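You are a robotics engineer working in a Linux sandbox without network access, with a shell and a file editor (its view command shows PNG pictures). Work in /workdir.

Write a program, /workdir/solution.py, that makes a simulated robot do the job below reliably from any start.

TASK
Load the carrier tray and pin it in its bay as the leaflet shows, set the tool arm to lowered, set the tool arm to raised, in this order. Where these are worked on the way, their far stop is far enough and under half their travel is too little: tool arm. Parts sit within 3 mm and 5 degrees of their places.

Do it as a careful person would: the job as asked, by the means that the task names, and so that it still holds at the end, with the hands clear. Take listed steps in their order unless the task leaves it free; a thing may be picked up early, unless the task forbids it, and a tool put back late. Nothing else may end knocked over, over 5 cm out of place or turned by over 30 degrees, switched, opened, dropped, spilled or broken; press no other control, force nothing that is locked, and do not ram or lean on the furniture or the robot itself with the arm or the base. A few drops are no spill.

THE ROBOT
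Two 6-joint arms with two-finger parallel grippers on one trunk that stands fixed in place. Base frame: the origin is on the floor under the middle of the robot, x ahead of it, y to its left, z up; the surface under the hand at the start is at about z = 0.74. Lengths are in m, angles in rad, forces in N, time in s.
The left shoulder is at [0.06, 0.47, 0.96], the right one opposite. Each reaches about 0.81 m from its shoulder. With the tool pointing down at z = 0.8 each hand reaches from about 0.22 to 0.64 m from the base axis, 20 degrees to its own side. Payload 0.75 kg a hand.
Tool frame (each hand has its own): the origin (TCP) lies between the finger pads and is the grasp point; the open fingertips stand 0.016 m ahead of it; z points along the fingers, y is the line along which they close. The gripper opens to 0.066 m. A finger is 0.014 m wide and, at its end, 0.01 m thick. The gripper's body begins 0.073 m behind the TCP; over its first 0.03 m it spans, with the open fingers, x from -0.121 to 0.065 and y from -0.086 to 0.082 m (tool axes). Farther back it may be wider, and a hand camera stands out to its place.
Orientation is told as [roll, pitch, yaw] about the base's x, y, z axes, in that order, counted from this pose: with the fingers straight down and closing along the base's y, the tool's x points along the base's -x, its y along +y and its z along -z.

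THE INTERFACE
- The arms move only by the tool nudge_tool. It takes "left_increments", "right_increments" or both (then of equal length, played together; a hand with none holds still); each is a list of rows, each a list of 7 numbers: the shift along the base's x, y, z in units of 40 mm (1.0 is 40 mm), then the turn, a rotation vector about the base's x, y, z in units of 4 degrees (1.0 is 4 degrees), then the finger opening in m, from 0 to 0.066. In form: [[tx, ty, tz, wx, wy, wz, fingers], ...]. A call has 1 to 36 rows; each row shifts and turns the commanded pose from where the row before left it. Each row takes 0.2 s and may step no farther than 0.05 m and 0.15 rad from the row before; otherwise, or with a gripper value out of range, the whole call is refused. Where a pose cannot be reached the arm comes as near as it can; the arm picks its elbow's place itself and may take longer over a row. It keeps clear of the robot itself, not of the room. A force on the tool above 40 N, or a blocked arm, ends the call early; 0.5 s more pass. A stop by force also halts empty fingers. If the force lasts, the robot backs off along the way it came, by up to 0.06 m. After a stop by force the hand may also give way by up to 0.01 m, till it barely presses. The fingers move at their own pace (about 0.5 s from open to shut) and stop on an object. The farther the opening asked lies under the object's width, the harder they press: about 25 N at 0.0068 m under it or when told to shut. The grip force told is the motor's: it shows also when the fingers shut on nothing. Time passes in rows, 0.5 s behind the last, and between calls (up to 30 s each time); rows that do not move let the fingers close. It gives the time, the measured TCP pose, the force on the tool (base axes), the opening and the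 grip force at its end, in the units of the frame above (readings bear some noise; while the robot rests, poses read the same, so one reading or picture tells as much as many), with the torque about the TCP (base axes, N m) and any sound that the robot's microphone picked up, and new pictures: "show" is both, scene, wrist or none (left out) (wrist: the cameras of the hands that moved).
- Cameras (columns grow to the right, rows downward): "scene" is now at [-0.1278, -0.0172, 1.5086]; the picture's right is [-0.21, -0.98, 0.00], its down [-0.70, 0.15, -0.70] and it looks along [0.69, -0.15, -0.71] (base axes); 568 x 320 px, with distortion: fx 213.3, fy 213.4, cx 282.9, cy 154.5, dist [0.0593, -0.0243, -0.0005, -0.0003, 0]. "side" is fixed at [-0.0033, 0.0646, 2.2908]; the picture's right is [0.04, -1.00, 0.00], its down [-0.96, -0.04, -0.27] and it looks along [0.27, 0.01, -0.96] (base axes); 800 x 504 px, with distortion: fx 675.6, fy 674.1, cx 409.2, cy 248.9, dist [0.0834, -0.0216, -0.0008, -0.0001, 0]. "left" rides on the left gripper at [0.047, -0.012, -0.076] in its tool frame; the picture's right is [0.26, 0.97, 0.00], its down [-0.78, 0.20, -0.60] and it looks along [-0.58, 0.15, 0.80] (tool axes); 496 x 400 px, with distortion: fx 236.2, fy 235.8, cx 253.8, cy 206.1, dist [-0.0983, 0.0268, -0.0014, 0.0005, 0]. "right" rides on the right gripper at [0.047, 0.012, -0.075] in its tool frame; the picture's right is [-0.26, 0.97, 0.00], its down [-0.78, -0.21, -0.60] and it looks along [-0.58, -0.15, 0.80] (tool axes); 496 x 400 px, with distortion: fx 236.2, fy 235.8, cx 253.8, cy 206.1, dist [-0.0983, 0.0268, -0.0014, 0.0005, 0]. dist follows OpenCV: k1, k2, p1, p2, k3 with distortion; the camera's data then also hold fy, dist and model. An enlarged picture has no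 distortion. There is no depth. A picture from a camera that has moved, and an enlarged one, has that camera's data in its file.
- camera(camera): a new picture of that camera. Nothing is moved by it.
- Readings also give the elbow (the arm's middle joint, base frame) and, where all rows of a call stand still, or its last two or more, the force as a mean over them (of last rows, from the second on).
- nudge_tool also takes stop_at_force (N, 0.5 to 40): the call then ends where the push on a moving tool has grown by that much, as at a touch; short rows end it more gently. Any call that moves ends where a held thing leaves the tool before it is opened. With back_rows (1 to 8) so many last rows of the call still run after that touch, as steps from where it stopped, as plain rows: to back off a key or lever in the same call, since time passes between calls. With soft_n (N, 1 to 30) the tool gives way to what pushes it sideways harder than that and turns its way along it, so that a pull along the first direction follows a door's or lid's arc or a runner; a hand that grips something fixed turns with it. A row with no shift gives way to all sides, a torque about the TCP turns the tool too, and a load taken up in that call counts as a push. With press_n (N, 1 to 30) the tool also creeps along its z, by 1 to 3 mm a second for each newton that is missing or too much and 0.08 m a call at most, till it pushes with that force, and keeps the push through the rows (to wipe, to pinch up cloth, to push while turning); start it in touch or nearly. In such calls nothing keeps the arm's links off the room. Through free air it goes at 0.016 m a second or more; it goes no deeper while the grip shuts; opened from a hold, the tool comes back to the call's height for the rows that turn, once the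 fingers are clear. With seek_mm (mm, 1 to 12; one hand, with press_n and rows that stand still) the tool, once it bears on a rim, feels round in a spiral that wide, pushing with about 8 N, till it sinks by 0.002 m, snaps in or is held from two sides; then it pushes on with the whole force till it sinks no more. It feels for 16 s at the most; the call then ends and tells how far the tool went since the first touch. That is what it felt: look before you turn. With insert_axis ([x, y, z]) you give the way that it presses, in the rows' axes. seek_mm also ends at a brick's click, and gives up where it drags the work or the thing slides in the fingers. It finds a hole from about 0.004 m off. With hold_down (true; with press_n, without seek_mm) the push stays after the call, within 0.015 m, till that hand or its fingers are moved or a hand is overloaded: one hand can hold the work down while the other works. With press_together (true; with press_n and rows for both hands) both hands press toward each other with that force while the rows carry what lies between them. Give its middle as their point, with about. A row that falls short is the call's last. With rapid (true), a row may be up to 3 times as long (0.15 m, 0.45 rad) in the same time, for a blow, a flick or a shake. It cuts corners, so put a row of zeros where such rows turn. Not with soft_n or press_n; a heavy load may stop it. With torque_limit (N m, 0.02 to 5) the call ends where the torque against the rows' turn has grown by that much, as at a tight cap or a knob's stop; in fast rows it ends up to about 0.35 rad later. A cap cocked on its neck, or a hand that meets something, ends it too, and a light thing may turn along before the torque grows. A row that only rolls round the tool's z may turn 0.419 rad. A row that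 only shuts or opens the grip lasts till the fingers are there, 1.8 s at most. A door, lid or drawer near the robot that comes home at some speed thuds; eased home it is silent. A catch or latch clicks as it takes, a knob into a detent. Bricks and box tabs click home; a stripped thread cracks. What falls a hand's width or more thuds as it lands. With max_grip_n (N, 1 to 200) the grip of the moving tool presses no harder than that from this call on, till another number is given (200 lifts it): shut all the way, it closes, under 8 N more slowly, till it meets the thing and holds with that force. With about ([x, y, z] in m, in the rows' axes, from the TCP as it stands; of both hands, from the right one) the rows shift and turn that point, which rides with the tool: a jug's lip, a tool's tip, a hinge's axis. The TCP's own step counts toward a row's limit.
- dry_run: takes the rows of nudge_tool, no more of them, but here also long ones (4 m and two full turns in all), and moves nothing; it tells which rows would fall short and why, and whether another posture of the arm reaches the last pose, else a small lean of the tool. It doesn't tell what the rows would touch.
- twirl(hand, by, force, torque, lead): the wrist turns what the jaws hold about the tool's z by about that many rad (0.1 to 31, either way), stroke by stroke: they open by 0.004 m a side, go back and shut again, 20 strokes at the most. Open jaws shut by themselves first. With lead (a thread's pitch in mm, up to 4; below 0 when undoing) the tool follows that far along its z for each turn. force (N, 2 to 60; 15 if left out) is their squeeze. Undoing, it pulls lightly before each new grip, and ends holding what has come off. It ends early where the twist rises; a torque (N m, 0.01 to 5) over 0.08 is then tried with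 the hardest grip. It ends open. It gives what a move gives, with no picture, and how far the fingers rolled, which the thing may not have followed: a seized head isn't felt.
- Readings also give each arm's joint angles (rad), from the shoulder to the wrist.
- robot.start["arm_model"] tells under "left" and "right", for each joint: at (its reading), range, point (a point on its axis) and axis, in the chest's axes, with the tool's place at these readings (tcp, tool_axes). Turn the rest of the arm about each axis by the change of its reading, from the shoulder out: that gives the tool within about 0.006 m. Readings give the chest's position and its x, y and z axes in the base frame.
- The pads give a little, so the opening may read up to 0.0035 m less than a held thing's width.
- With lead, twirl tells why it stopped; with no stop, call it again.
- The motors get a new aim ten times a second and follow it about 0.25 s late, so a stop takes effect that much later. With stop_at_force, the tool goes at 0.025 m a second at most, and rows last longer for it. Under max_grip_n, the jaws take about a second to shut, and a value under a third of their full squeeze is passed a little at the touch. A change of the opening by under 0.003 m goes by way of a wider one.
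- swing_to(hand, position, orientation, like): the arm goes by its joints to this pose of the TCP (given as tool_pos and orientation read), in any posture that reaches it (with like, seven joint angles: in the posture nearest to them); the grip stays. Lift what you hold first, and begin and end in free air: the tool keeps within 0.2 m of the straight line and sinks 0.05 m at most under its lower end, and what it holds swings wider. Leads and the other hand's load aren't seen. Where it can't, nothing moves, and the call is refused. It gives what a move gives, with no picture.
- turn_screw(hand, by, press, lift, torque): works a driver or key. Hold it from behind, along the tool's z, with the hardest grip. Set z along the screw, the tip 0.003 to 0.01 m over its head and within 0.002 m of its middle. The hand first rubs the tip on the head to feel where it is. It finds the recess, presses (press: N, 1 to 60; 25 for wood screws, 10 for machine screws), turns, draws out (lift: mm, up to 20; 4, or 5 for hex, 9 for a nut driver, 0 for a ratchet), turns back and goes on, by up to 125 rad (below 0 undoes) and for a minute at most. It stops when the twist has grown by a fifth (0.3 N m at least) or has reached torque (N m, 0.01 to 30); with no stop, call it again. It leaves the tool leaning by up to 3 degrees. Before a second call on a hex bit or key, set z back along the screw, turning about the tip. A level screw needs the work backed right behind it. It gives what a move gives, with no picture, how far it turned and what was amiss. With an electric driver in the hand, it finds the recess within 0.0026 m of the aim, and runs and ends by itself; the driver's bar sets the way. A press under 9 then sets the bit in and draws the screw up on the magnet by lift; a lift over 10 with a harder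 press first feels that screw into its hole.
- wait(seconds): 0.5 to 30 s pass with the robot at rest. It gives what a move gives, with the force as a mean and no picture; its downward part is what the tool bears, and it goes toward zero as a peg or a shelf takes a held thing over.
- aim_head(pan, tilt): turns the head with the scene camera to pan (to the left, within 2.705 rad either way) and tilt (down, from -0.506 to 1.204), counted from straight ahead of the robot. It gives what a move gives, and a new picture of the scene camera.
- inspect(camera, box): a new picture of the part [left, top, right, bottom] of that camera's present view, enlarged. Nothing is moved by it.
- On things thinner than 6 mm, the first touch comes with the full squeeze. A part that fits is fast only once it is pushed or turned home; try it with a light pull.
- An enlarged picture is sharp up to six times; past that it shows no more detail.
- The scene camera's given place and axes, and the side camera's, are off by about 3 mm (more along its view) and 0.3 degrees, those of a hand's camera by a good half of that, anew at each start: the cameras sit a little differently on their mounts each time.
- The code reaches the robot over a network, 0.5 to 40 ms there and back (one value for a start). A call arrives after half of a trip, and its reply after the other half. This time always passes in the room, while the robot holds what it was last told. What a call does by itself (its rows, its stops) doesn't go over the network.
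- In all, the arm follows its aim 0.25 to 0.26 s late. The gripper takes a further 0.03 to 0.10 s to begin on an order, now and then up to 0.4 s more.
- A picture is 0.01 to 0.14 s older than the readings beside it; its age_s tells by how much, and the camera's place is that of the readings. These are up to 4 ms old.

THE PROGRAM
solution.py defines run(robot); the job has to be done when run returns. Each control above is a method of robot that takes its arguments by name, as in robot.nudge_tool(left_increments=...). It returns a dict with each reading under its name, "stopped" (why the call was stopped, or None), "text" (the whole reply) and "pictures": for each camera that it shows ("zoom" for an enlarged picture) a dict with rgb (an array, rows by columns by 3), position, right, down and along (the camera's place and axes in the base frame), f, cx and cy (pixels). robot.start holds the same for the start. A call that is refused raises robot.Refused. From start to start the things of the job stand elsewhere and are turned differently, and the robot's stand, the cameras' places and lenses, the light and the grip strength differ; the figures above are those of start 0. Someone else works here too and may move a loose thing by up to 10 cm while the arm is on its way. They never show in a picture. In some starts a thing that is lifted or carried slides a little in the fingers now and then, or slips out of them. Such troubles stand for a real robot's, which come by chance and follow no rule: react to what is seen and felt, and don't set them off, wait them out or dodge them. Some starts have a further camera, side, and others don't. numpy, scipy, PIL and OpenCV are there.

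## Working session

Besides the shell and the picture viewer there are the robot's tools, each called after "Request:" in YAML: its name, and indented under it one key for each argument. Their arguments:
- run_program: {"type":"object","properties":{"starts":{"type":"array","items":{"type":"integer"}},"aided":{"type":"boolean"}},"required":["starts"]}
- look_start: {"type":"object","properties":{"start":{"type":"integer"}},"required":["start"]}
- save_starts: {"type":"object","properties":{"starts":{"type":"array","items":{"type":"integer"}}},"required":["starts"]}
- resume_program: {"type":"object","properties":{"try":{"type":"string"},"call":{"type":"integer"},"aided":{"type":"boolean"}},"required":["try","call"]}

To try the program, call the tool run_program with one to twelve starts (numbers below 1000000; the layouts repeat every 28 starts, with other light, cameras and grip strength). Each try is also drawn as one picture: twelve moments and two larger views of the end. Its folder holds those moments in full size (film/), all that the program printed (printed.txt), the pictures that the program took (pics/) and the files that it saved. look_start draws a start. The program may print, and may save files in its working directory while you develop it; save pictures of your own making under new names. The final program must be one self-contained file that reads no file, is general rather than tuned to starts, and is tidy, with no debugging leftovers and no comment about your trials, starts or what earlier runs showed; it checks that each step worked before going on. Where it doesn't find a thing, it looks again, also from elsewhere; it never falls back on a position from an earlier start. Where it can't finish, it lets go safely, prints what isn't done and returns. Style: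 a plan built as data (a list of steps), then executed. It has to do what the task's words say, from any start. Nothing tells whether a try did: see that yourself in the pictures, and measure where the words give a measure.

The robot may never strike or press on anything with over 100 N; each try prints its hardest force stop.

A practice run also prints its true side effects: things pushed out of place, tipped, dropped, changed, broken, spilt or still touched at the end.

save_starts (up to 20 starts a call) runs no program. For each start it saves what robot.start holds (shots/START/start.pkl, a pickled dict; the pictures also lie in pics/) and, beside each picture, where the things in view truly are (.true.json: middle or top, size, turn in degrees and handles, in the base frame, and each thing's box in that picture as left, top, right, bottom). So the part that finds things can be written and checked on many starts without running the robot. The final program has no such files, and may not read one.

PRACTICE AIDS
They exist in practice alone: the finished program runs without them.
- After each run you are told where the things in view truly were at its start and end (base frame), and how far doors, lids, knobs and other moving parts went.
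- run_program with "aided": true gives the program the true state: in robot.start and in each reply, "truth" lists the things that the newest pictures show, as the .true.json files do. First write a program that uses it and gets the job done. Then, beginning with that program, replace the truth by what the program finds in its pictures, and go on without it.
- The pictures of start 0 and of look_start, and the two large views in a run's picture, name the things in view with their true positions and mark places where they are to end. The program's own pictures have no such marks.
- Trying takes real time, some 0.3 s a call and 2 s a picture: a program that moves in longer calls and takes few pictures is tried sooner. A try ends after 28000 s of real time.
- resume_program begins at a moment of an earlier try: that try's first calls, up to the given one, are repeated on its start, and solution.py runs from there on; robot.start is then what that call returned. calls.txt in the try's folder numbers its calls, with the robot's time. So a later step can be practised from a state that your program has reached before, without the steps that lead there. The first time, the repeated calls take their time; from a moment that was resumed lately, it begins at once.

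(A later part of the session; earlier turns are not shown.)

View /workdir/pics/m.png

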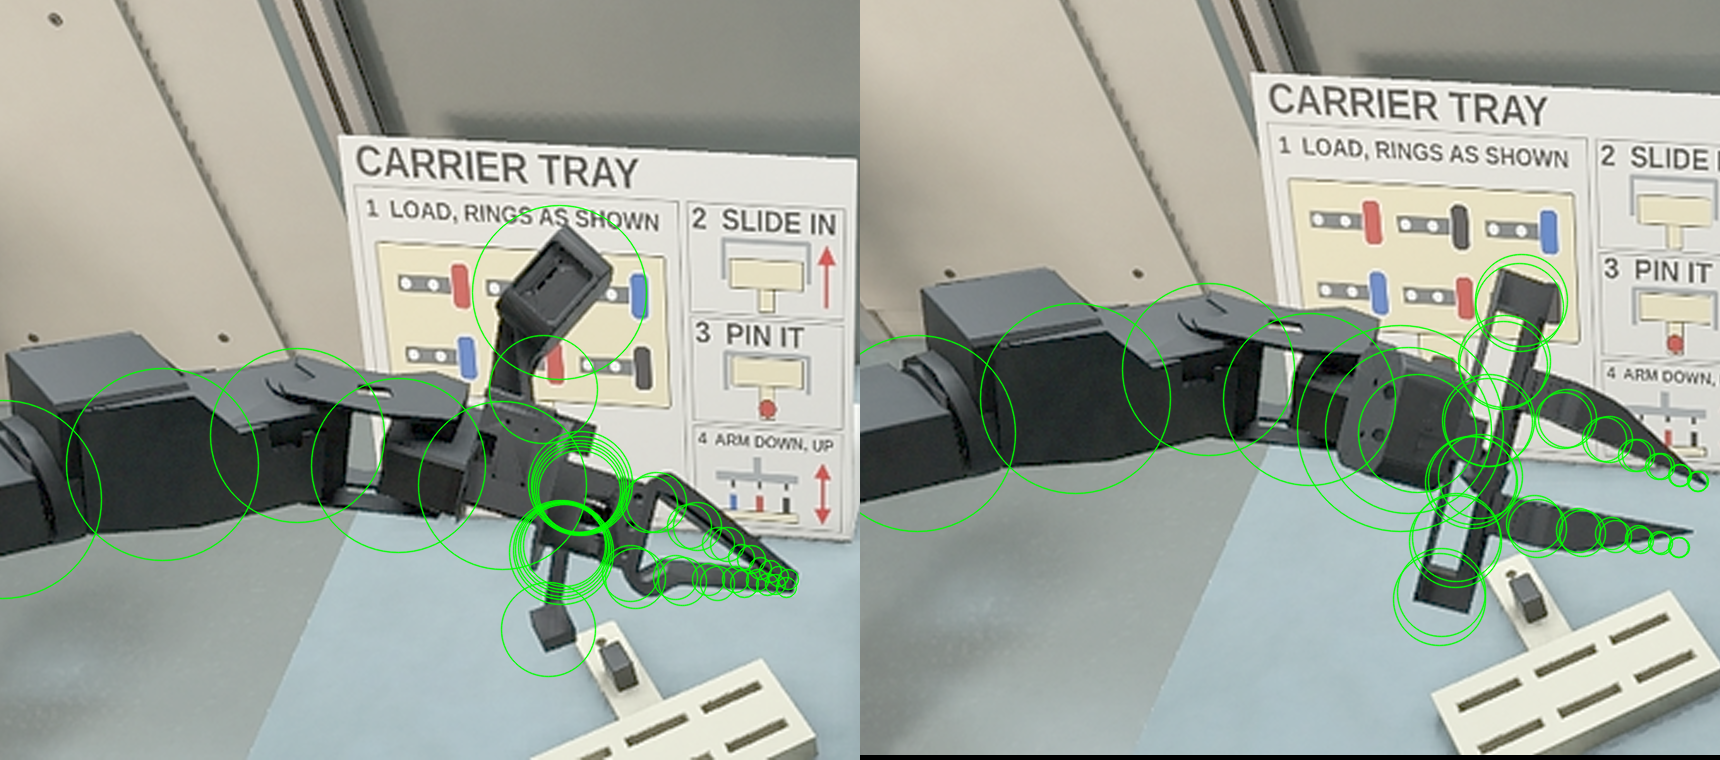

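```bash
cd /workdir; wc -l src/*.py; cat src/a_head.py src/b_shapes.py
```

```text
   89 src/a_head.py
  197 src/b_shapes.py
  185 src/c_vision.py
  207 src/d_arm.py
  286 src/e_room.py
  298 src/f_know.py
  584 src/g_job.py
 1846 total
"""Loads the carrier tray, pins it in its bay and works the tool arm down and up."""
import copy
import itertools
from dataclasses import dataclass, replace
from functools import partial
from typing import Callable

import cv2
import numpy as np
from scipy.optimize import least_squares
from scipy.spatial import ConvexHull
from scipy.spatial.transform import Rotation

MM = 0.001
DEG = np.pi / 180
EX, EY, EZ = np.eye(3)


class Trouble(Exception):
    """A step didn't work; the message says what was seen or felt."""


# ---------------------------------------------------------------- rigid motions

def turn(vectors):
    return Rotation.from_rotvec(np.reshape(vectors, (-1, 3))).as_matrix().reshape(np.shape(vectors) + (3,))


def turn_of(matrix):
    return Rotation.from_matrix(matrix[:3, :3]).as_rotvec()


def pose(position=(0, 0, 0), rotation=np.eye(3)):
    out = np.zeros(np.broadcast_shapes(np.shape(position)[:-1], np.shape(rotation)[:-2]) + (4, 4))
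    out[..., :3, :3], out[..., :3, 3], out[..., 3, 3] = rotation, position, 1
    return out


def shift(x=0.0, y=0.0, z=0.0):
    return pose((x, y, z))


def spin(axis, angles):
    return pose(rotation=turn(np.multiply.outer(angles, axis)))


def motion(vector):
    return pose(vector[:3], turn(vector[3:]))


def inverse(frame):
    return pose(-frame[:3, :3].T @ frame[:3, 3], frame[:3, :3].T)


def carry(frame, points):
    return np.asarray(points) @ frame[:3, :3].T + frame[:3, 3]


def unit(vectors):
    return vectors / (np.linalg.norm(vectors, axis=-1, keepdims=True) + 1e-12)


def heading(frame):
    return np.arctan2(frame[1, 0], frame[0, 0])


def lean(frame):
    return np.arccos(np.clip(frame[2, 2], -1, 1))


def apart(a, b, point=(0, 0, 0)):
    """How far a point of a thing moves between two of its poses, and the angle between them."""
    return np.linalg.norm(carry(a, point) - carry(b, point)), np.linalg.norm(turn_of(inverse(a) @ b))


def between(a, b, share):
    return pose(a[:3, 3] + share * (b[:3, 3] - a[:3, 3]), turn(share * turn_of(b @ inverse(a))) @ a[:3, :3])


def corners(low, high):
    return np.array(list(itertools.product(*zip(low, high))), float)


def grid(xs, ys, step, z=0.0):
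    return np.array(list(itertools.product(np.arange(*xs, step), np.arange(*ys, step), [z])))


def levelled(frame, z):
    return shift(*frame[:2, 3], z) @ spin(EZ, heading(frame))


# ---------------------------------------------------------------- shapes of the things

DARK, RED, BLUE, CREAM, BRIGHT, ANY = range(6)      # how the inside of an outline differs from its outside
NONE = np.zeros(3)
DIRECTIONS = np.vstack([np.eye(3), -np.eye(3), unit(corners((-1, -1, -1), (1, 1, 1)))])


class Solid:
    """A convex body that hides what lies behind it."""

    def __init__(self, points, planes=None):
        self.points = np.asarray(points, float)
        self.planes = np.unique(ConvexHull(self.points).equations.round(6), axis=0) if planes is None else planes

    def at(self, frame):
        normals = self.planes[:, :3] @ frame[:3, :3].T
        return Solid(carry(frame, self.points), np.c_[normals, self.planes[:, 3] - normals @ frame[:3, 3]])


def hidden(solids, points, eye):
    """Which of the points an eye can't see for the solids."""
    if not solids:
        return np.zeros(len(points), bool)
    planes = np.vstack([solid.planes for solid in solids])
    firsts = np.cumsum([0] + [len(solid.planes) for solid in solids[:-1]])
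    start, end = points @ planes[:, :3].T + planes[:, 3], planes[:, :3] @ eye + planes[:, 3]
    share = start / np.where(start == end, 1e-12, start - end)
    enter = np.maximum.reduceat(np.where(start > end, share, 0), firsts, 1)
    leave = np.minimum.reduceat(np.where(start <= end, share, 1), firsts, 1)
    return (np.maximum(enter, 0) < np.minimum(leave, 1)).any(1)


class Shape:
    """Points along the edges by which a thing is seen. It is built in mm and gives its outline in m."""

    def __init__(self, middle, spacing):
        self.middle, self.spacing = np.array(middle) * MM, spacing
        self.table, self.solids = np.zeros((0, 18)), []

    def edge(self, a, b, kind, out=NONE, faces=(NONE, NONE), shown=0, radius=0.0):
        """An edge that is seen where just so many of its two faces are shown to the eye."""
        a, b = np.array(a, float), np.array(b, float)
        count = max(1, round(np.linalg.norm(b - a) / self.spacing))
        rows = [np.r_[(a + share * (b - a)) * MM, unit(b - a), out, faces[0], faces[1], shown, radius * MM, kind]
                for share in (np.arange(count) + 0.5) / count]
        self.table = np.vstack([self.table] + rows)

    def rim(self, path, kind, face=EZ):
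        """A line on a face, with the inside on the left of the path."""
        for a, b in zip(np.array(path, float), np.array(path[1:], float)):
            self.edge(a, b, kind, unit(np.cross(b - a, face)), (face, NONE), 1)

    def tube(self, path, radius, kind):
        for (a, b), side in itertools.product(zip(path, path[1:]), (1, -1)):
            self.edge(a, b, kind, radius=side * radius)

    def ball(self, centre, radius, kind):
        for way in DIRECTIONS[[2, 6, 8, 10, 12]]:
            self.tube([centre - 0.1 * way, centre + 0.1 * way], radius, kind)

    def prism(self, loop, low, high, kind, crease=None, upright=True, inset=0.3):
        """A body between two heights, over a convex anticlockwise loop."""
        loop = np.array(loop, float)
        ring = [np.c_[loop, np.full(len(loop), z)] for z in (low, high)]
        sides = unit(np.cross(np.roll(ring[0], -1, 0) - ring[0], EZ))
        for k, side in enumerate(sides):
            after = (k + 1) % len(loop)
            self.edge(ring[0][k], ring[0][after], kind, unit(side - EZ), (side, -EZ), 1)
            self.edge(ring[1][k], ring[1][after], kind, unit(side + EZ), (side, EZ), 1)
            if crease is not None:
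                self.edge(ring[1][k], ring[1][after], crease, unit(side - EZ), (side, EZ), 2)
            if upright:
                self.edge(ring[0][k], ring[1][k], kind, unit(side + sides[k - 1]), (side, sides[k - 1]), 1)
        body = np.vstack(ring)
        self.hide(body - inset * np.sign(body - body.mean(0)))

    def hide(self, points):
        self.solids.append(Solid(np.asarray(points) * MM))

    def outline(self, eye):
        """The edge points that an eye sees, with each one's direction, outward direction and kind."""
        points, along, out, first, second = self.table[:, :15].reshape(-1, 5, 3).transpose(1, 0, 2)
        shown, radius, kind = self.table[:, 15:].T
        sight = unit(eye - points)
        across = np.cross(along, sight)
        keep = ((first * sight).sum(1) > 0).astype(int) + ((second * sight).sum(1) > 0) == shown
        keep &= np.linalg.norm(across, axis=1) > 0.2
        across = unit(across) * radius[:, None]
        points, out = points + across, out + unit(across)
        keep[keep] = ~hidden(self.solids, points[keep], eye)
        return points[keep], along[keep], out[keep], kind[keep].astype(int)


def oblong(x0, x1, y0, y1):
    return [(x0, y0), (x1, y0), (x1, y1), (x0, y1)]


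def circle(radius, x=0.0, y=0.0, count=20):
    return [(x + radius * np.cos(a), y + radius * np.sin(a)) for a in np.arange(count) * 2 * np.pi / count]


def closed(loop, z):
    return [(x, y, z) for x, y in list(loop) + [loop[0]]]


def coil_shape(colour, spacing, bar=(23, 3.95, 11.7), post=(19.6, 1.2, 41.1), bead=(30.4, 2.55), ring=(52.7, 5.7, 3.25, 5.5)):
    """A coil stands on its bar, which lies along x, with the ring over the +x end."""
    shape, fine = Shape((8, 0, 30), spacing), spacing < 3
    shape.prism(oblong(-bar[0], bar[0], -bar[1], bar[1]), 0, bar[2], DARK, ANY if fine else None)
    for x in (-post[0], 0, post[0]):
        shape.tube([(x, 0, bar[2] + 3), (x, 0, 26)], post[1], ANY)
    for x in (-post[0], 0):
        shape.tube([(x, 0, 35), (x, 0, post[2])], post[1], ANY)
        if fine:
            shape.ball((x, 0, bead[0]), bead[1], ANY)
            shape.rim(closed(circle(post[1], x, count=6), post[2]), ANY)
    height, bend, wire, straight = ring
    arc = [(bend * np.cos(a), bend * np.sin(a) + straight) for a in np.linspace(0, np.pi, 9)]
    loop = arc + [(-y, -z) for y, z in arc]
    path = np.array([(post[0], y, height + z) for y, z in loop + loop[:1]])
    shape.tube(path, wire, colour)
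    for a, b in ((0, 3), (3, 5), (5, 8), (8, 9), (9, 12), (12, 14), (14, 17), (17, 18)):
        shape.hide((path[[a, b], None] + (wire - 0.5) * DIRECTIONS).reshape(-1, 3))
    return shape


def pin_shape(spacing, shaft=(3.7, 17.2), head=(9.8, 38.6, 7.7, 41.0)):
    """The pin stands on its tip."""
    shape = Shape((0, 0, 26), spacing)
    shape.tube([(0, 0, 1.5), (0, 0, shaft[1] - 1)], shaft[0], ANY)
    shape.tube([(0, 0, shaft[1] + 2), (0, 0, head[1] - 1)], head[0], RED)
    shape.prism(circle(head[0]), shaft[1] + 0.6, head[1], RED, upright=False)
    shape.prism(circle(head[2], count=14), head[1] - 3, head[3], RED, upright=False)
    shape.prism(circle(shaft[0] - 0.3, count=8), 0.4, shaft[1] + 3, ANY, upright=False)
    shape.hide([(x, y, z) for r, z in ((head[0] - 0.3, head[1]), (head[2] - 0.3, head[3] - 0.2)) for x, y in circle(r)])
    return shape


POCKETS = [(x, y) for y in (22.1, -22.1) for x in (-60.9, 0, 60.9)]     # far row first, from the left


def tray_shape(spacing):
    """The tray's origin is under the middle of its body; the tongue points along -y."""
    shape = Shape((0, -20, 15), spacing)
    shape.prism(oblong(-98, 98, -46.2, 46.2), 1, 24, CREAM, BRIGHT, inset=1.5)
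    shape.prism(oblong(-18.3, 18.3, -159.7, -44), 1, 9.9, CREAM, BRIGHT, upright=False)
    shape.prism(oblong(-8, 8, -110.5, -82.7), 9.9, 34.7, DARK)
    shape.rim(closed(circle(4.2, 0, -141.2, 10), 9.9), DARK)
    for x, y in POCKETS:
        shape.rim(closed(oblong(x - 24, x + 24, y - 4.55, y + 4.55), 22.85), DARK)
    return shape


def bay_shape(spacing, plate=(119.0, -248.0, 62.0, 10.0), guide=(99.5, 113.0, 47.0, -50.0, -80.0, 106.5, 23.0), hole=(142.0, 4.6)):
    """The bay's origin is on the bench under the middle of the tray's body when home; its axes are the tray's."""
    shape = Shape((0, -90, 10), spacing)
    shape.prism(oblong(-plate[0], plate[0], plate[1], plate[2]), 0, plate[3], ANY, BRIGHT, upright=False)
    shape.rim(closed(circle(hole[1], 0, -hole[0], 10), plate[3]), DARK)
    inner, outer, back, bend, front, flare, top = guide
    loop = [(flare, front), (outer, front), (outer, back + 10), (inner, back + 10), (inner, bend)]
    shape.prism(loop, plate[3], top, DARK)
    shape.prism([(-x, y) for x, y in loop[::-1]], plate[3], top, DARK)
    shape.prism(oblong(-inner - 2, inner + 2, back, back + 10), plate[3], top, DARK)
    return shape


def head_shape(spacing, plate=(-72.0, 102.0, 36.0, 191.0, 202.5), handle=(169.5, 28.6, 198.0, 6.8)):
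    """The tool arm's head with its handle, in the bay's axes, when raised."""
    shape = Shape((60, 0, 198), spacing)
    shape.prism(oblong(plate[0], plate[1], -plate[2], plate[2]), plate[3], plate[4], ANY)
    reach, half, z, radius = handle
    shape.tube([(reach, 8 - half, z), (reach, half - 8, z)], radius, DARK)
    for y in (-half, half):
        shape.tube([(plate[1] + 4, y, z), (reach - 8, y, z)], radius, DARK)
    return shape


def leaflet_shape(spacing, card=(210.0, 306.0), body=(-185.6, 54.6, 107.2, 228.0), tongue=(-88.8, -46.5, 15.6), knob=(-77.8, -57.5, 56.8, 89.5)):
    """The printed face of the leaflet, from the middle of its lower edge."""
    shape = Shape((-40, 150, 0), spacing)
    shape.rim(closed(oblong(-card[0], card[0], 0, card[1]), 0), ANY)
    shape.rim(closed(oblong(*body), 0), CREAM)
    shape.rim(closed(oblong(*tongue, body[2]), 0)[:3], CREAM)
    shape.rim(closed(oblong(*tongue, body[2]), 0)[3:], CREAM)
    shape.rim(closed(oblong(*knob), 0), DARK)
    return shape


def rack_shape(spacing, body=(70.0, 67.8, 20.0), slot=(24.1, 4.4), pitch=(36.0, 48.0)):
    """The empty rack beside the bay, from under its middle."""
    shape = Shape((0, 0, 20), spacing)
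    shape.prism(oblong(-body[0], body[0], -body[1], body[1]), 0, body[2], ANY, BRIGHT)
    for x, y in itertools.product((-pitch[0], pitch[0]), (-pitch[1], 0, pitch[1])):
        shape.rim(closed(oblong(x - slot[0], x + slot[0], y - slot[1], y + slot[1]), body[2]), DARK)
    return shape
```

```bash
cd /workdir; cat src/c_vision.py
```

```text
# ---------------------------------------------------------------- finding shapes in pictures

@dataclass
class Match:
    frame: np.ndarray       # the thing's pose
    score: float            # the share of its visible outline that lies on edges of the picture
    seen: float             # the share of its outline that is in view
    doubt: np.ndarray       # the covariance of the pose's shift and turn


def frame_of(picture):
    """The camera's pose as it is told with a picture."""
    axes = np.array([picture["right"], picture["down"], picture["along"]]).T
    return pose(picture["position"], Rotation.from_matrix(axes).as_matrix())


class View:
    """A picture with its camera's pose, and the solids that may stand in the way."""

    def __init__(self, picture, frame, solids=()):
        self.frame = frame
        self.focal = np.array([picture["f"], picture.get("fy", picture["f"])])
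        self.centre = np.array([picture["cx"], picture["cy"]])
        self.bend = np.array(picture.get("dist", [0, 0]))[:2]
        self.rgb, self.solids = picture["rgb"], list(solids)
        self.size = np.array(self.rgb.shape[1::-1])
        red, green, blue = cv2.GaussianBlur(self.rgb.astype(np.float32), (0, 0), 0.7).transpose(2, 0, 1)
        total = red + green + blue + 45
        light = 0.55 * total ** 0.3
        self.layers = np.dstack([-light, 1.8 * (red - green) / total, 3.0 * (blue - green) / total,
                                 3.0 * (red - blue) / total, light, light])

    def among(self, solids):
        view = copy.copy(self)
        view.solids = self.solids + solids
        return view

    def box_round(self, points, least):
        """The part of the picture, at least so wide, that holds these points."""
        pixels = self.project(points)
        half = self.size / 2 * np.clip((np.ptp(pixels, axis=0) / self.size).max(), least / self.size[0], 1)
        centre = ((pixels.min(0) + pixels.max(0)) / 2).clip(half, self.size - half)
        return np.r_[centre - half, centre + half].round().astype(int).tolist()

    def project(self, points):
        local = carry(inverse(self.frame), points)
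        flat = local[..., :2] / np.maximum(local[..., 2:], 1e-3)
        square = np.minimum((flat ** 2).sum(-1, keepdims=True), 3.0)
        return self.centre + self.focal * flat * (1 + self.bend[0] * square + self.bend[1] * square ** 2)

    def rays(self, pixels):
        flat = target = (np.asarray(pixels, float) - self.centre) / self.focal
        for _ in range(5):
            square = (flat ** 2).sum(-1, keepdims=True)
            flat = target / (1 + self.bend[0] * square + self.bend[1] * square ** 2)
        return unit(np.concatenate([flat, np.ones_like(flat[..., :1])], -1) @ self.frame[:3, :3].T)

    def on_level(self, pixels, z):
        rays = self.rays(pixels)
        return self.frame[:3, 3] + rays * (z - self.frame[2, 3]) / np.minimum(rays[..., 2:], -0.05)

    def holds(self, pixels, margin=2):
        return ((pixels >= margin) & (pixels < self.size - 1 - margin)).all(-1)

    def outline(self, shape, frame, clip=True):
        """A shape's visible outline: points in the room, pixels, outward normals in the picture, kinds."""
        eye = self.frame[:3, 3]
        points, along, out, kinds = shape.outline(carry(inverse(frame), eye))
        points, along, out = carry(frame, points), along @ frame[:3, :3].T, out @ frame[:3, :3].T
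        pixels = self.project(points)
        normals = unit(self.project(points + along * 1e-4) - pixels)[:, ::-1] * (1, -1)
        normals *= np.sign((normals * (self.project(points + out * 1e-4) - pixels)).sum(1, keepdims=True))
        keep = self.holds(pixels) if clip else np.ones(len(points), bool)
        if clip and keep.any():
            keep[keep] = ~hidden(self.solids, points[keep], eye)
        return points[keep], pixels[keep], normals[keep], kinds[keep]

    def edges_near(self, pixels, normals, kinds, reach):
        """The offset of the best edge along each normal, and its strength from 0 to 1."""
        steps = np.arange(-reach - 1, reach + 1.01, 0.5)
        spots = (pixels[:, None] + normals[:, None] * steps[:, None]).astype(np.float32)
        profile = np.zeros(spots.shape[:2], np.float32)
        for kind in np.unique(kinds):
            rows = kinds == kind
            profile[rows] = cv2.remap(np.ascontiguousarray(self.layers[..., kind]), spots[rows], None,
                                      cv2.INTER_LINEAR, borderMode=cv2.BORDER_REPLICATE)
        fall = profile[:, :-2] - profile[:, 2:]
        fall = np.where((kinds == ANY)[:, None], np.abs(fall), fall)
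        before, here, after = fall[:, :-2], fall[:, 1:-1], fall[:, 2:]
        steps = steps[2:-2]
        merit = np.where((here >= before) & (here > after), np.maximum(here, 0), 0) * np.exp(-0.5 * (steps / reach) ** 2)
        best, rows = merit.argmax(1), np.arange(len(pixels))
        before, here, after = before[rows, best], here[rows, best], after[rows, best]
        offsets = steps[best] + 0.25 * np.clip((after - before) / np.maximum(2 * here - before - after, 1e-6), -1, 1)
        here = np.where(merit[rows, best] > 0, here, 0)
        return offsets, here ** 2 / (here ** 2 + 0.025 ** 2)

    def sample(self, image, points):
        pixels = np.rint(self.project(points)).astype(int).clip(0, self.size - 1)
        return image[pixels[..., 1], pixels[..., 0]]

    def stands_out(self, kind, width):
        """How much each pixel has more of this kind than what lies around it."""
        return cv2.morphologyEx(np.ascontiguousarray(self.layers[..., kind]), cv2.MORPH_TOPHAT, np.ones((width, width)))

    def slopes(self, blur):
        """The direction in which each layer rises, as complex numbers no longer than 1."""
        soft = cv2.GaussianBlur(self.layers, (0, 0), blur)
        slope = (np.gradient(soft, axis=1) + 1j * np.gradient(soft, axis=0)).astype(np.complex64)
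        slope[[0, -1]] = slope[:, [0, -1]] = 0
        return slope / np.sqrt(np.abs(slope) ** 2 + (0.025 / blur) ** 2)

    def search(self, shape, attitudes, spots, blur, count=1, spacing=0.01):
        """Tries the shape in every attitude at every spot, and gives the best poses that lie apart."""
        if not len(spots):
            return []
        slopes, middle = self.slopes(blur), spots.mean(0)
        outlines = [self.outline(shape, pose(middle) @ attitude, clip=False) for attitude in attitudes]
        points, _, normals, kinds = (np.concatenate(part) for part in zip(*outlines))
        inward = (-normals[:, 0] + 1j * normals[:, 1]).astype(np.complex64)
        sizes = np.array([len(outline[0]) for outline in outlines])
        pixels = self.project(spots)
        cells = np.unique(pixels // (0.04 * self.focal), axis=0, return_inverse=True)[1].ravel()
        merits = np.zeros((len(spots), len(attitudes)), np.float32)
        for cell in range(cells.max() + 1):
            rows = np.flatnonzero(cells == cell)
            centre = spots[rows].mean(0)
            drawn = np.rint(self.project(points - middle + centre)).astype(np.int32)
            moved = np.rint(pixels[rows] - self.project(centre)).astype(np.int32)[:, None]
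            across, down = ((drawn[:, k] + moved[..., k]).clip(0, self.size[k] - 1) for k in (0, 1))
            fall = (slopes.take((down * self.size[0] + across) * slopes.shape[2] + kinds) * inward).real
            merits[rows] = np.add.reduceat(np.where(kinds == ANY, np.abs(fall) - 0.2, fall), sizes.cumsum() - sizes, 1) / sizes
        found, axes = [], np.array(attitudes)[:, :3, :3]
        while len(found) < count and merits.max() > 0.2:
            row, column = np.unravel_index(merits.argmax(), merits.shape)
            found.append(pose(spots[row]) @ attitudes[column])
            alike = (axes * axes[column]).sum((1, 2)) > 1 + 2 * np.cos(20 * DEG)
            merits[np.ix_(np.linalg.norm(spots - spots[row], axis=1) < spacing, alike)] = 0
        return found

    def fit(self, shape, frame, slack, reaches=(6, 4, 3, 2, 2), prior=None, axes=None):
        """Moves a shape onto the picture's edges. slack: how far it may be off the prior (m, rad), along the axes."""
        prior = frame if prior is None else prior
        axes = np.eye(3) if axes is None else axes
        stiffness = np.kron(np.eye(2), axes.T) / np.array(slack)[:, None]
        grain = max(1.0, self.focal[0] / 900)
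        for reach in reaches:
            points, pixels, normals, kinds = self.outline(shape, frame)
            if len(points) < 8:
                return Match(frame, 0.0, 0.0, np.eye(6))
            offsets, strength = self.edges_near(pixels, normals, kinds, round(reach * grain))
            middle = carry(frame, shape.middle)
            pull = np.stack([((self.project(points + axis * 1e-5) - pixels) * normals).sum(1) / 1e-5 for axis in np.eye(3)], 1)
            rates = np.c_[pull, np.cross(points - middle, pull)]
            away = stiffness @ np.r_[middle - carry(prior, shape.middle), turn_of(frame @ inverse(prior))]
            step = np.zeros(6)
            for spread in np.array([0.8, 0.5, 0.35, 0.3]) * reach * grain:
                weights = strength / (1 + ((offsets - rates @ step) / spread) ** 2) ** 2
                doubt = np.linalg.inv((rates.T * weights) @ rates + stiffness.T @ stiffness)
                step = doubt @ ((rates.T * weights) @ offsets - stiffness.T @ away)
            frame = pose(middle + step[:3], turn(step[3:])) @ pose(-middle) @ frame
        misses = (offsets - rates @ step) / grain
        whole = len(self.outline(shape, frame, clip=False)[0])
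        return Match(frame, float(np.mean(strength * np.exp(-0.5 * misses ** 2))), len(points) / whole, doubt)

    def settle(self, shape, frames, slack, axes):
        """Fits a shape from these poses, and then from poses round the best, lest it stay on a neighbouring edge."""
        def best_of(starts, *rivals):
            matches = [*rivals, *(self.fit(shape, start, slack, (3, 2, 2, 2), axes=axes) for start in starts)]
            return max(matches, key=lambda match: match.score)

        best = best_of(frames[:1])
        if best.score < 0.6:
            best = best_of(frames[1:], best)
        for size in (4, 2, 1, 1) if best.score < 0.6 else (1.5, 1):
            if best.score < 0.75:
                middle, side = carry(best.frame, shape.middle), axes[:, 1]
                sight = unit(middle - self.frame[:3, 3])
                ways = np.zeros((4, 6))
                ways[:3, :3], ways[3, 3:] = MM * np.array([0.5 * np.cross(sight, side), sight, 0.4 * side]), 2 * DEG * side
                mixes = np.vstack([np.eye(4), -np.eye(4), corners((-1, -1, 0, -1), (1, 1, 0, 1))[[0, 1, 4, 5, 8, 9, 12, 13]]])
                best = best_of([pose(middle) @ motion(size * mix @ ways) @ pose(-middle) @ best.frame for mix in mixes], best)
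        return best
```

```bash
cd /workdir; cat src/d_arm.py
```

```text
# ---------------------------------------------------------------- the arms

SHOULDER = np.array([0.06, 0.47, 0.96])
UPPER_ARM, CROOK, FOREARM, HAND = 0.30594, 0.1962, 0.3, 0.1997
LOWEST = np.array([-2.0, -1.5, 0.55, -2.97, 0.25, -2.97])       # joint ranges, short of stops and singular postures
HIGHEST = np.array([2.0, 1.15, 3.0, 2.97, 2.12, 2.97])
LEVERS = np.array([0.6, 0.6, 0.4, 0.25, 0.25, 0.13])            # how far each joint moves the hand, m per rad
POINTING_DOWN = np.diag([-1.0, 1.0, -1.0])
WIDE = 0.066
JOINT_SLOP = 0.0007


def links(side, joints):
    """The forearm's frame at the wrist and the tool's frame, for any number of postures. side is 1 on the left."""
    waist, shoulder, elbow, twist, pitch, roll = np.moveaxis(joints, -1, 0)
    base = pose(SHOULDER * (1, side, 1)) @ spin(EZ, -side * waist)
    wrist = base @ spin(EY, shoulder + CROOK) @ shift(z=UPPER_ARM) @ spin(EY, elbow - CROOK) @ shift(z=FOREARM)
    return wrist, wrist @ spin(EZ, -side * twist) @ spin(EY, pitch) @ spin(EZ, -side * roll) @ shift(z=HAND)


def postures(side, tools):
    """The joint angles for tool frames, with the elbow up; NaN where the wrist is out of reach."""
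    x, y, z = np.moveaxis(tools[..., :3, 3] - HAND * tools[..., :3, 2] - SHOULDER * (1, side, 1), -1, 0)
    out, waist = np.hypot(x, y), np.arctan2(y, x)
    cosine = (UPPER_ARM ** 2 + out ** 2 + z ** 2 - FOREARM ** 2) / (2 * UPPER_ARM * np.hypot(out, z))
    upper = np.arctan2(out, z) - np.arccos(cosine.clip(-1, 1))
    fore = np.arctan2(out - UPPER_ARM * np.sin(upper), z - UPPER_ARM * np.cos(upper)) % (2 * np.pi)
    rest = spin(EY, -fore) @ spin(EZ, -waist) @ tools
    joints = np.stack([-side * waist, upper - CROOK, fore - upper + CROOK,
                       -side * np.arctan2(rest[..., 1, 2], rest[..., 0, 2]), np.arccos(rest[..., 2, 2].clip(-1, 1)),
                       -side * np.arctan2(rest[..., 2, 1], -rest[..., 2, 0])], -1)
    return np.where(cosine[..., None] < 1, joints, np.nan)


def hand_balls(side):
    """Balls (x, y, z, radius) that cover the shut hand, in the tool's frame, and how far each moves with the opening."""
    finger = [(2, 11, 5), (3, 2, 5.5), (5.5, -8, 6.5), (9, -20, 8), (12.5, -35, 11), (17, -55, 14)]
    fingers = [(a * x, b * radius, z, radius) for x, z, radius in finger for a in (1, -1) for b in (1, -1)]
    body = [(x, y, -87, 22) for x in (-14, 14) for y in (-68, -41, -14, 14, 41, 68)]
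    body += [(50, -12 * side, -84, 22), (-5, 0, -118, 40), (-50, 0, -112, 26), (-92, 0, -116, 42), (0, 0, -160, 42), (0, 0, -200, 42)]
    return np.array(fingers + body) * MM, np.r_[np.sign(np.array(fingers)[:, 1]) / 2, np.zeros(len(body))]


FOREARM_BALLS = np.array([(0, 0, -back, 45) for back in (55, 110, 165, 220, 280)]) * MM


class Arm:
    """One arm. Its frames are true ones: they allow for the errors of its readings as far as these are known."""

    def __init__(self, robot, name):
        self.robot, self.name, self.side = robot, name, 1 if name == "left" else -1
        self.errors = np.zeros(15)          # of the joint readings, of the shoulder's place and of the camera's mount
        self.margin = 0.04                  # how far the hand may be from where it is reckoned to be
        self.sag, self.drag = np.zeros(6), np.zeros(6)      # learnt additions to the way each joint trails its aim
        self.aim, self.opening = None, WIDE
        self.load = self.grasp = self.hold = None       # the thing in the fingers, how it was taken, its pose in the tool's frame
        self.read(robot.start)
        self.lens = robot.start["pictures"][name]
        self.mount = inverse(links(self.side, self.joints)[1]) @ frame_of(self.lens)
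        self.parked = postures(self.side, pose((0.22, 0.62 * self.side, 1.12), POINTING_DOWN))

    def read(self, reply):
        joints = np.delete(reply[f"{self.name}_joint angles"], 2)
        places = links(self.side, joints + 1e-4 * np.vstack([np.zeros(6), np.eye(6)]))[1][:, :3, 3]
        self.joints = joints + np.linalg.pinv((places[1:] - places[0]).T / 1e-4) @ (reply[f"{self.name}_tool_pos"] - places[0])
        self.gap, self.force = reply[f"{self.name}_finger_gap"], np.array(reply[f"{self.name}_wrist_force"])

    def frames(self, joints, errors=None):
        errors = self.errors if errors is None else errors
        return [pose(errors[6:9]) @ frame for frame in links(self.side, joints + errors[:6])]

    def camera(self, joints, errors):
        return self.frames(joints, errors)[1] @ self.mount @ motion(errors[9:])

    @property
    def tool(self):
        return self.frames(self.joints)[1]

    def solve(self, tools):
        joints = postures(self.side, pose(-self.errors[6:9]) @ tools) - self.errors[:6]
        return np.where(((joints > LOWEST - 0.05) & (joints < HIGHEST + 0.05)).all(-1, keepdims=True), joints, np.nan)

    def balls(self, joints, opening, extra=()):
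        """The centres and radii of the balls that cover forearm, hand and any extra ones fixed to the tool."""
        (hand, spread), extra = hand_balls(self.side), np.reshape(extra, (-1, 4))
        (wrist, tool), opened = self.frames(joints), hand[:, :3] + np.multiply.outer(opening, np.outer(spread, EY))
        centres = [local @ np.swapaxes(frame[..., :3, :3], -1, -2) + frame[..., None, :3, 3]
                   for local, frame in ((FOREARM_BALLS[:, :3], wrist), (opened, tool), (extra[:, :3], tool))]
        return np.concatenate(centres, -2), np.r_[FOREARM_BALLS[:, 3], hand[:, 3], extra[:, 3]] + self.margin

    def look(self, points=None):
        """A picture of the hand's camera, enlarged round these points if there are any."""
        half = max(self.gap / MM / 2 - 0.5, 0)
        finger = np.array([(a * x, half + y, z) for x, thick, z in ((7, 11, 17), (30, 23, -50), (30, 23, -73))
                           for a in (1, -1) for y in (0, thick)]) * MM
        fingers = [Solid(finger * (1, side, 1)).at(self.tool) for side in (1, -1)]
        camera = self.camera(self.joints, self.errors)
        if points is None:
            return View(self.robot.camera(camera=self.name)["pictures"][self.name], camera, fingers)
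        picture = self.robot.inspect(camera=self.name, box=View(self.lens, camera).box_round(points, 160))["pictures"]["zoom"]
        aside = inverse(self.camera(self.joints, np.zeros(15))) @ frame_of(picture)
        return View(picture, camera @ pose(rotation=aside[:3, :3]), fingers)

    def lag(self, joints, sense):
        """How far a joint's aim has to lie from it against weight and friction, while it moves in this sense."""
        out = np.sin(joints[1] + CROOK)
        sag = np.array([0, -0.0134 - 0.017 * out, -0.007, 0, 0.002, 0]) + self.sag
        drag = np.array([0.0025, 0.0145 + 0.009 * out, 0.01, 0.0035, 0.004, 0.004]) + self.drag
        return sag + sense * drag.clip(0.0005, 0.04)

    def swing(self, joints):
        """Goes by the joints to a posture. After that the commanded pose is known."""
        joints = joints + self.lag(joints, 0)
        aim = links(self.side, joints)[1]
        orientation = Rotation.from_matrix(aim[:3, :3] @ POINTING_DOWN).as_euler("xyz")
        self.aim = None
        self.heed(self.robot.swing_to(hand=self.name, position=aim[:3, 3].tolist(), orientation=orientation.tolist(),
                                      like=np.insert(joints, 2, 0).tolist()))
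        self.aim = aim

    def heed(self, reply):
        self.read(reply)
        if reply["stopped"]:
            self.aim = None
            raise Trouble(f"the {self.name} arm was stopped: {reply['stopped']}")

    def send(self, rows):
        for first in range(0, len(rows), 36):
            self.heed(self.robot.nudge_tool(**{f"{self.name}_increments": rows[first:first + 36]}))

    def follow(self, path, learn=1.0):
        """Runs through postures, one a row, with each joint aimed ahead by its lag, and learns from the miss."""
        if np.isnan(path).any():
            raise Trouble(f"the {self.name} arm can't reach there")
        if self.aim is None:
            self.swing(self.joints)
        rows, trailing, aims = [], self.joints, []
        for joints in path:
            trailing = trailing.clip(joints - JOINT_SLOP, joints + JOINT_SLOP)
            sense = (joints - trailing) / JOINT_SLOP
            aims.append(joints + self.lag(joints, sense))
        aims = [self.aim, *links(self.side, np.array(aims))[1]]
        for before, after in zip(aims, aims[1:]):
            move, twist = after[:3, 3] - before[:3, 3], turn_of(after @ inverse(before))
            parts = int(max(np.linalg.norm(move) / 0.049, np.linalg.norm(twist) / 0.147)) + 1
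            rows += [[*(move / 0.04 / parts).tolist(), *(twist / (4 * DEG) / parts).tolist(), self.opening]] * parts
        self.aim = None
        self.send(rows + [[0] * 6 + [self.opening]])
        self.aim = aims[-1]
        miss = learn * (path[-1] - self.joints).clip(-0.03, 0.03)
        self.sag, self.drag = self.sag + 0.35 * miss, self.drag + 0.2 * sense * miss

    def line(self, stops, pace):
        """The postures along straight lines from the tool's present pose through these, so far apart."""
        path, start = [], self.tool
        for stop in stops:
            distance, angle = apart(start, stop)
            count = int((distance + 0.1 * angle) / pace) + 1
            path += [between(start, stop, (k + 1) / count) for k in range(count)]
            start = stop
        path = self.solve(np.array(path))
        if not np.abs(np.diff(np.vstack([self.joints, path]), axis=0)).max() < 1:
            raise Trouble(f"the {self.name} arm can't go straight there")
        return path

    def go(self, *stops, pace=0.008, learn=1.0):
        """Goes straight through tool poses."""
        self.follow(self.line(stops, pace), learn)

    def approach(self, goal, way, points, within):
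        """Comes to a pose along a short way, with every joint moving steadily in one sense so that friction
        holds it back alike each time, till these points of the tool lie within so much of their places."""
        start, end = self.line([pose(-way) @ goal], 1)[-1], self.line([goal], 1)[-1]
        start = start - np.where(end > start, 0.003, -0.003)
        for _ in range(4):
            misses = carry(self.tool, points) - carry(goal, points)
            misses -= 0.6 * np.outer(misses @ unit(way), unit(way))
            if np.linalg.norm(misses, axis=1).max() > within:
                count = int(np.linalg.norm((start - self.joints) * LEVERS) / 0.006) + 2
                self.follow(np.vstack([np.linspace(self.joints, start, count)[1:], np.linspace(start, end, 4)]), 1.4)

    def grip(self, *openings):
        self.opening = openings[-1]
        self.send([[0] * 6 + [opening] for opening in openings + openings[-1:]])


class Head:
    """The scene camera."""

    def __init__(self, robot):
        self.robot, self.errors = robot, np.zeros(6)
        self.told = self.overview = None

    def camera(self, told, errors):
        return pose(told[:3, 3] + errors[:3], turn(errors[3:]) @ told[:3, :3])

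    def view(self, picture):
        self.told = frame_of(picture)
        return View(picture, self.camera(self.told, self.errors))

    def aim(self, pan):
        self.overview = self.view(self.robot.aim_head(pan=pan, tilt=0.9)["pictures"]["scene"])

    def look(self, points):
        return self.view(self.robot.inspect(camera="scene", box=self.overview.box_round(points, 96))["pictures"]["zoom"])
```

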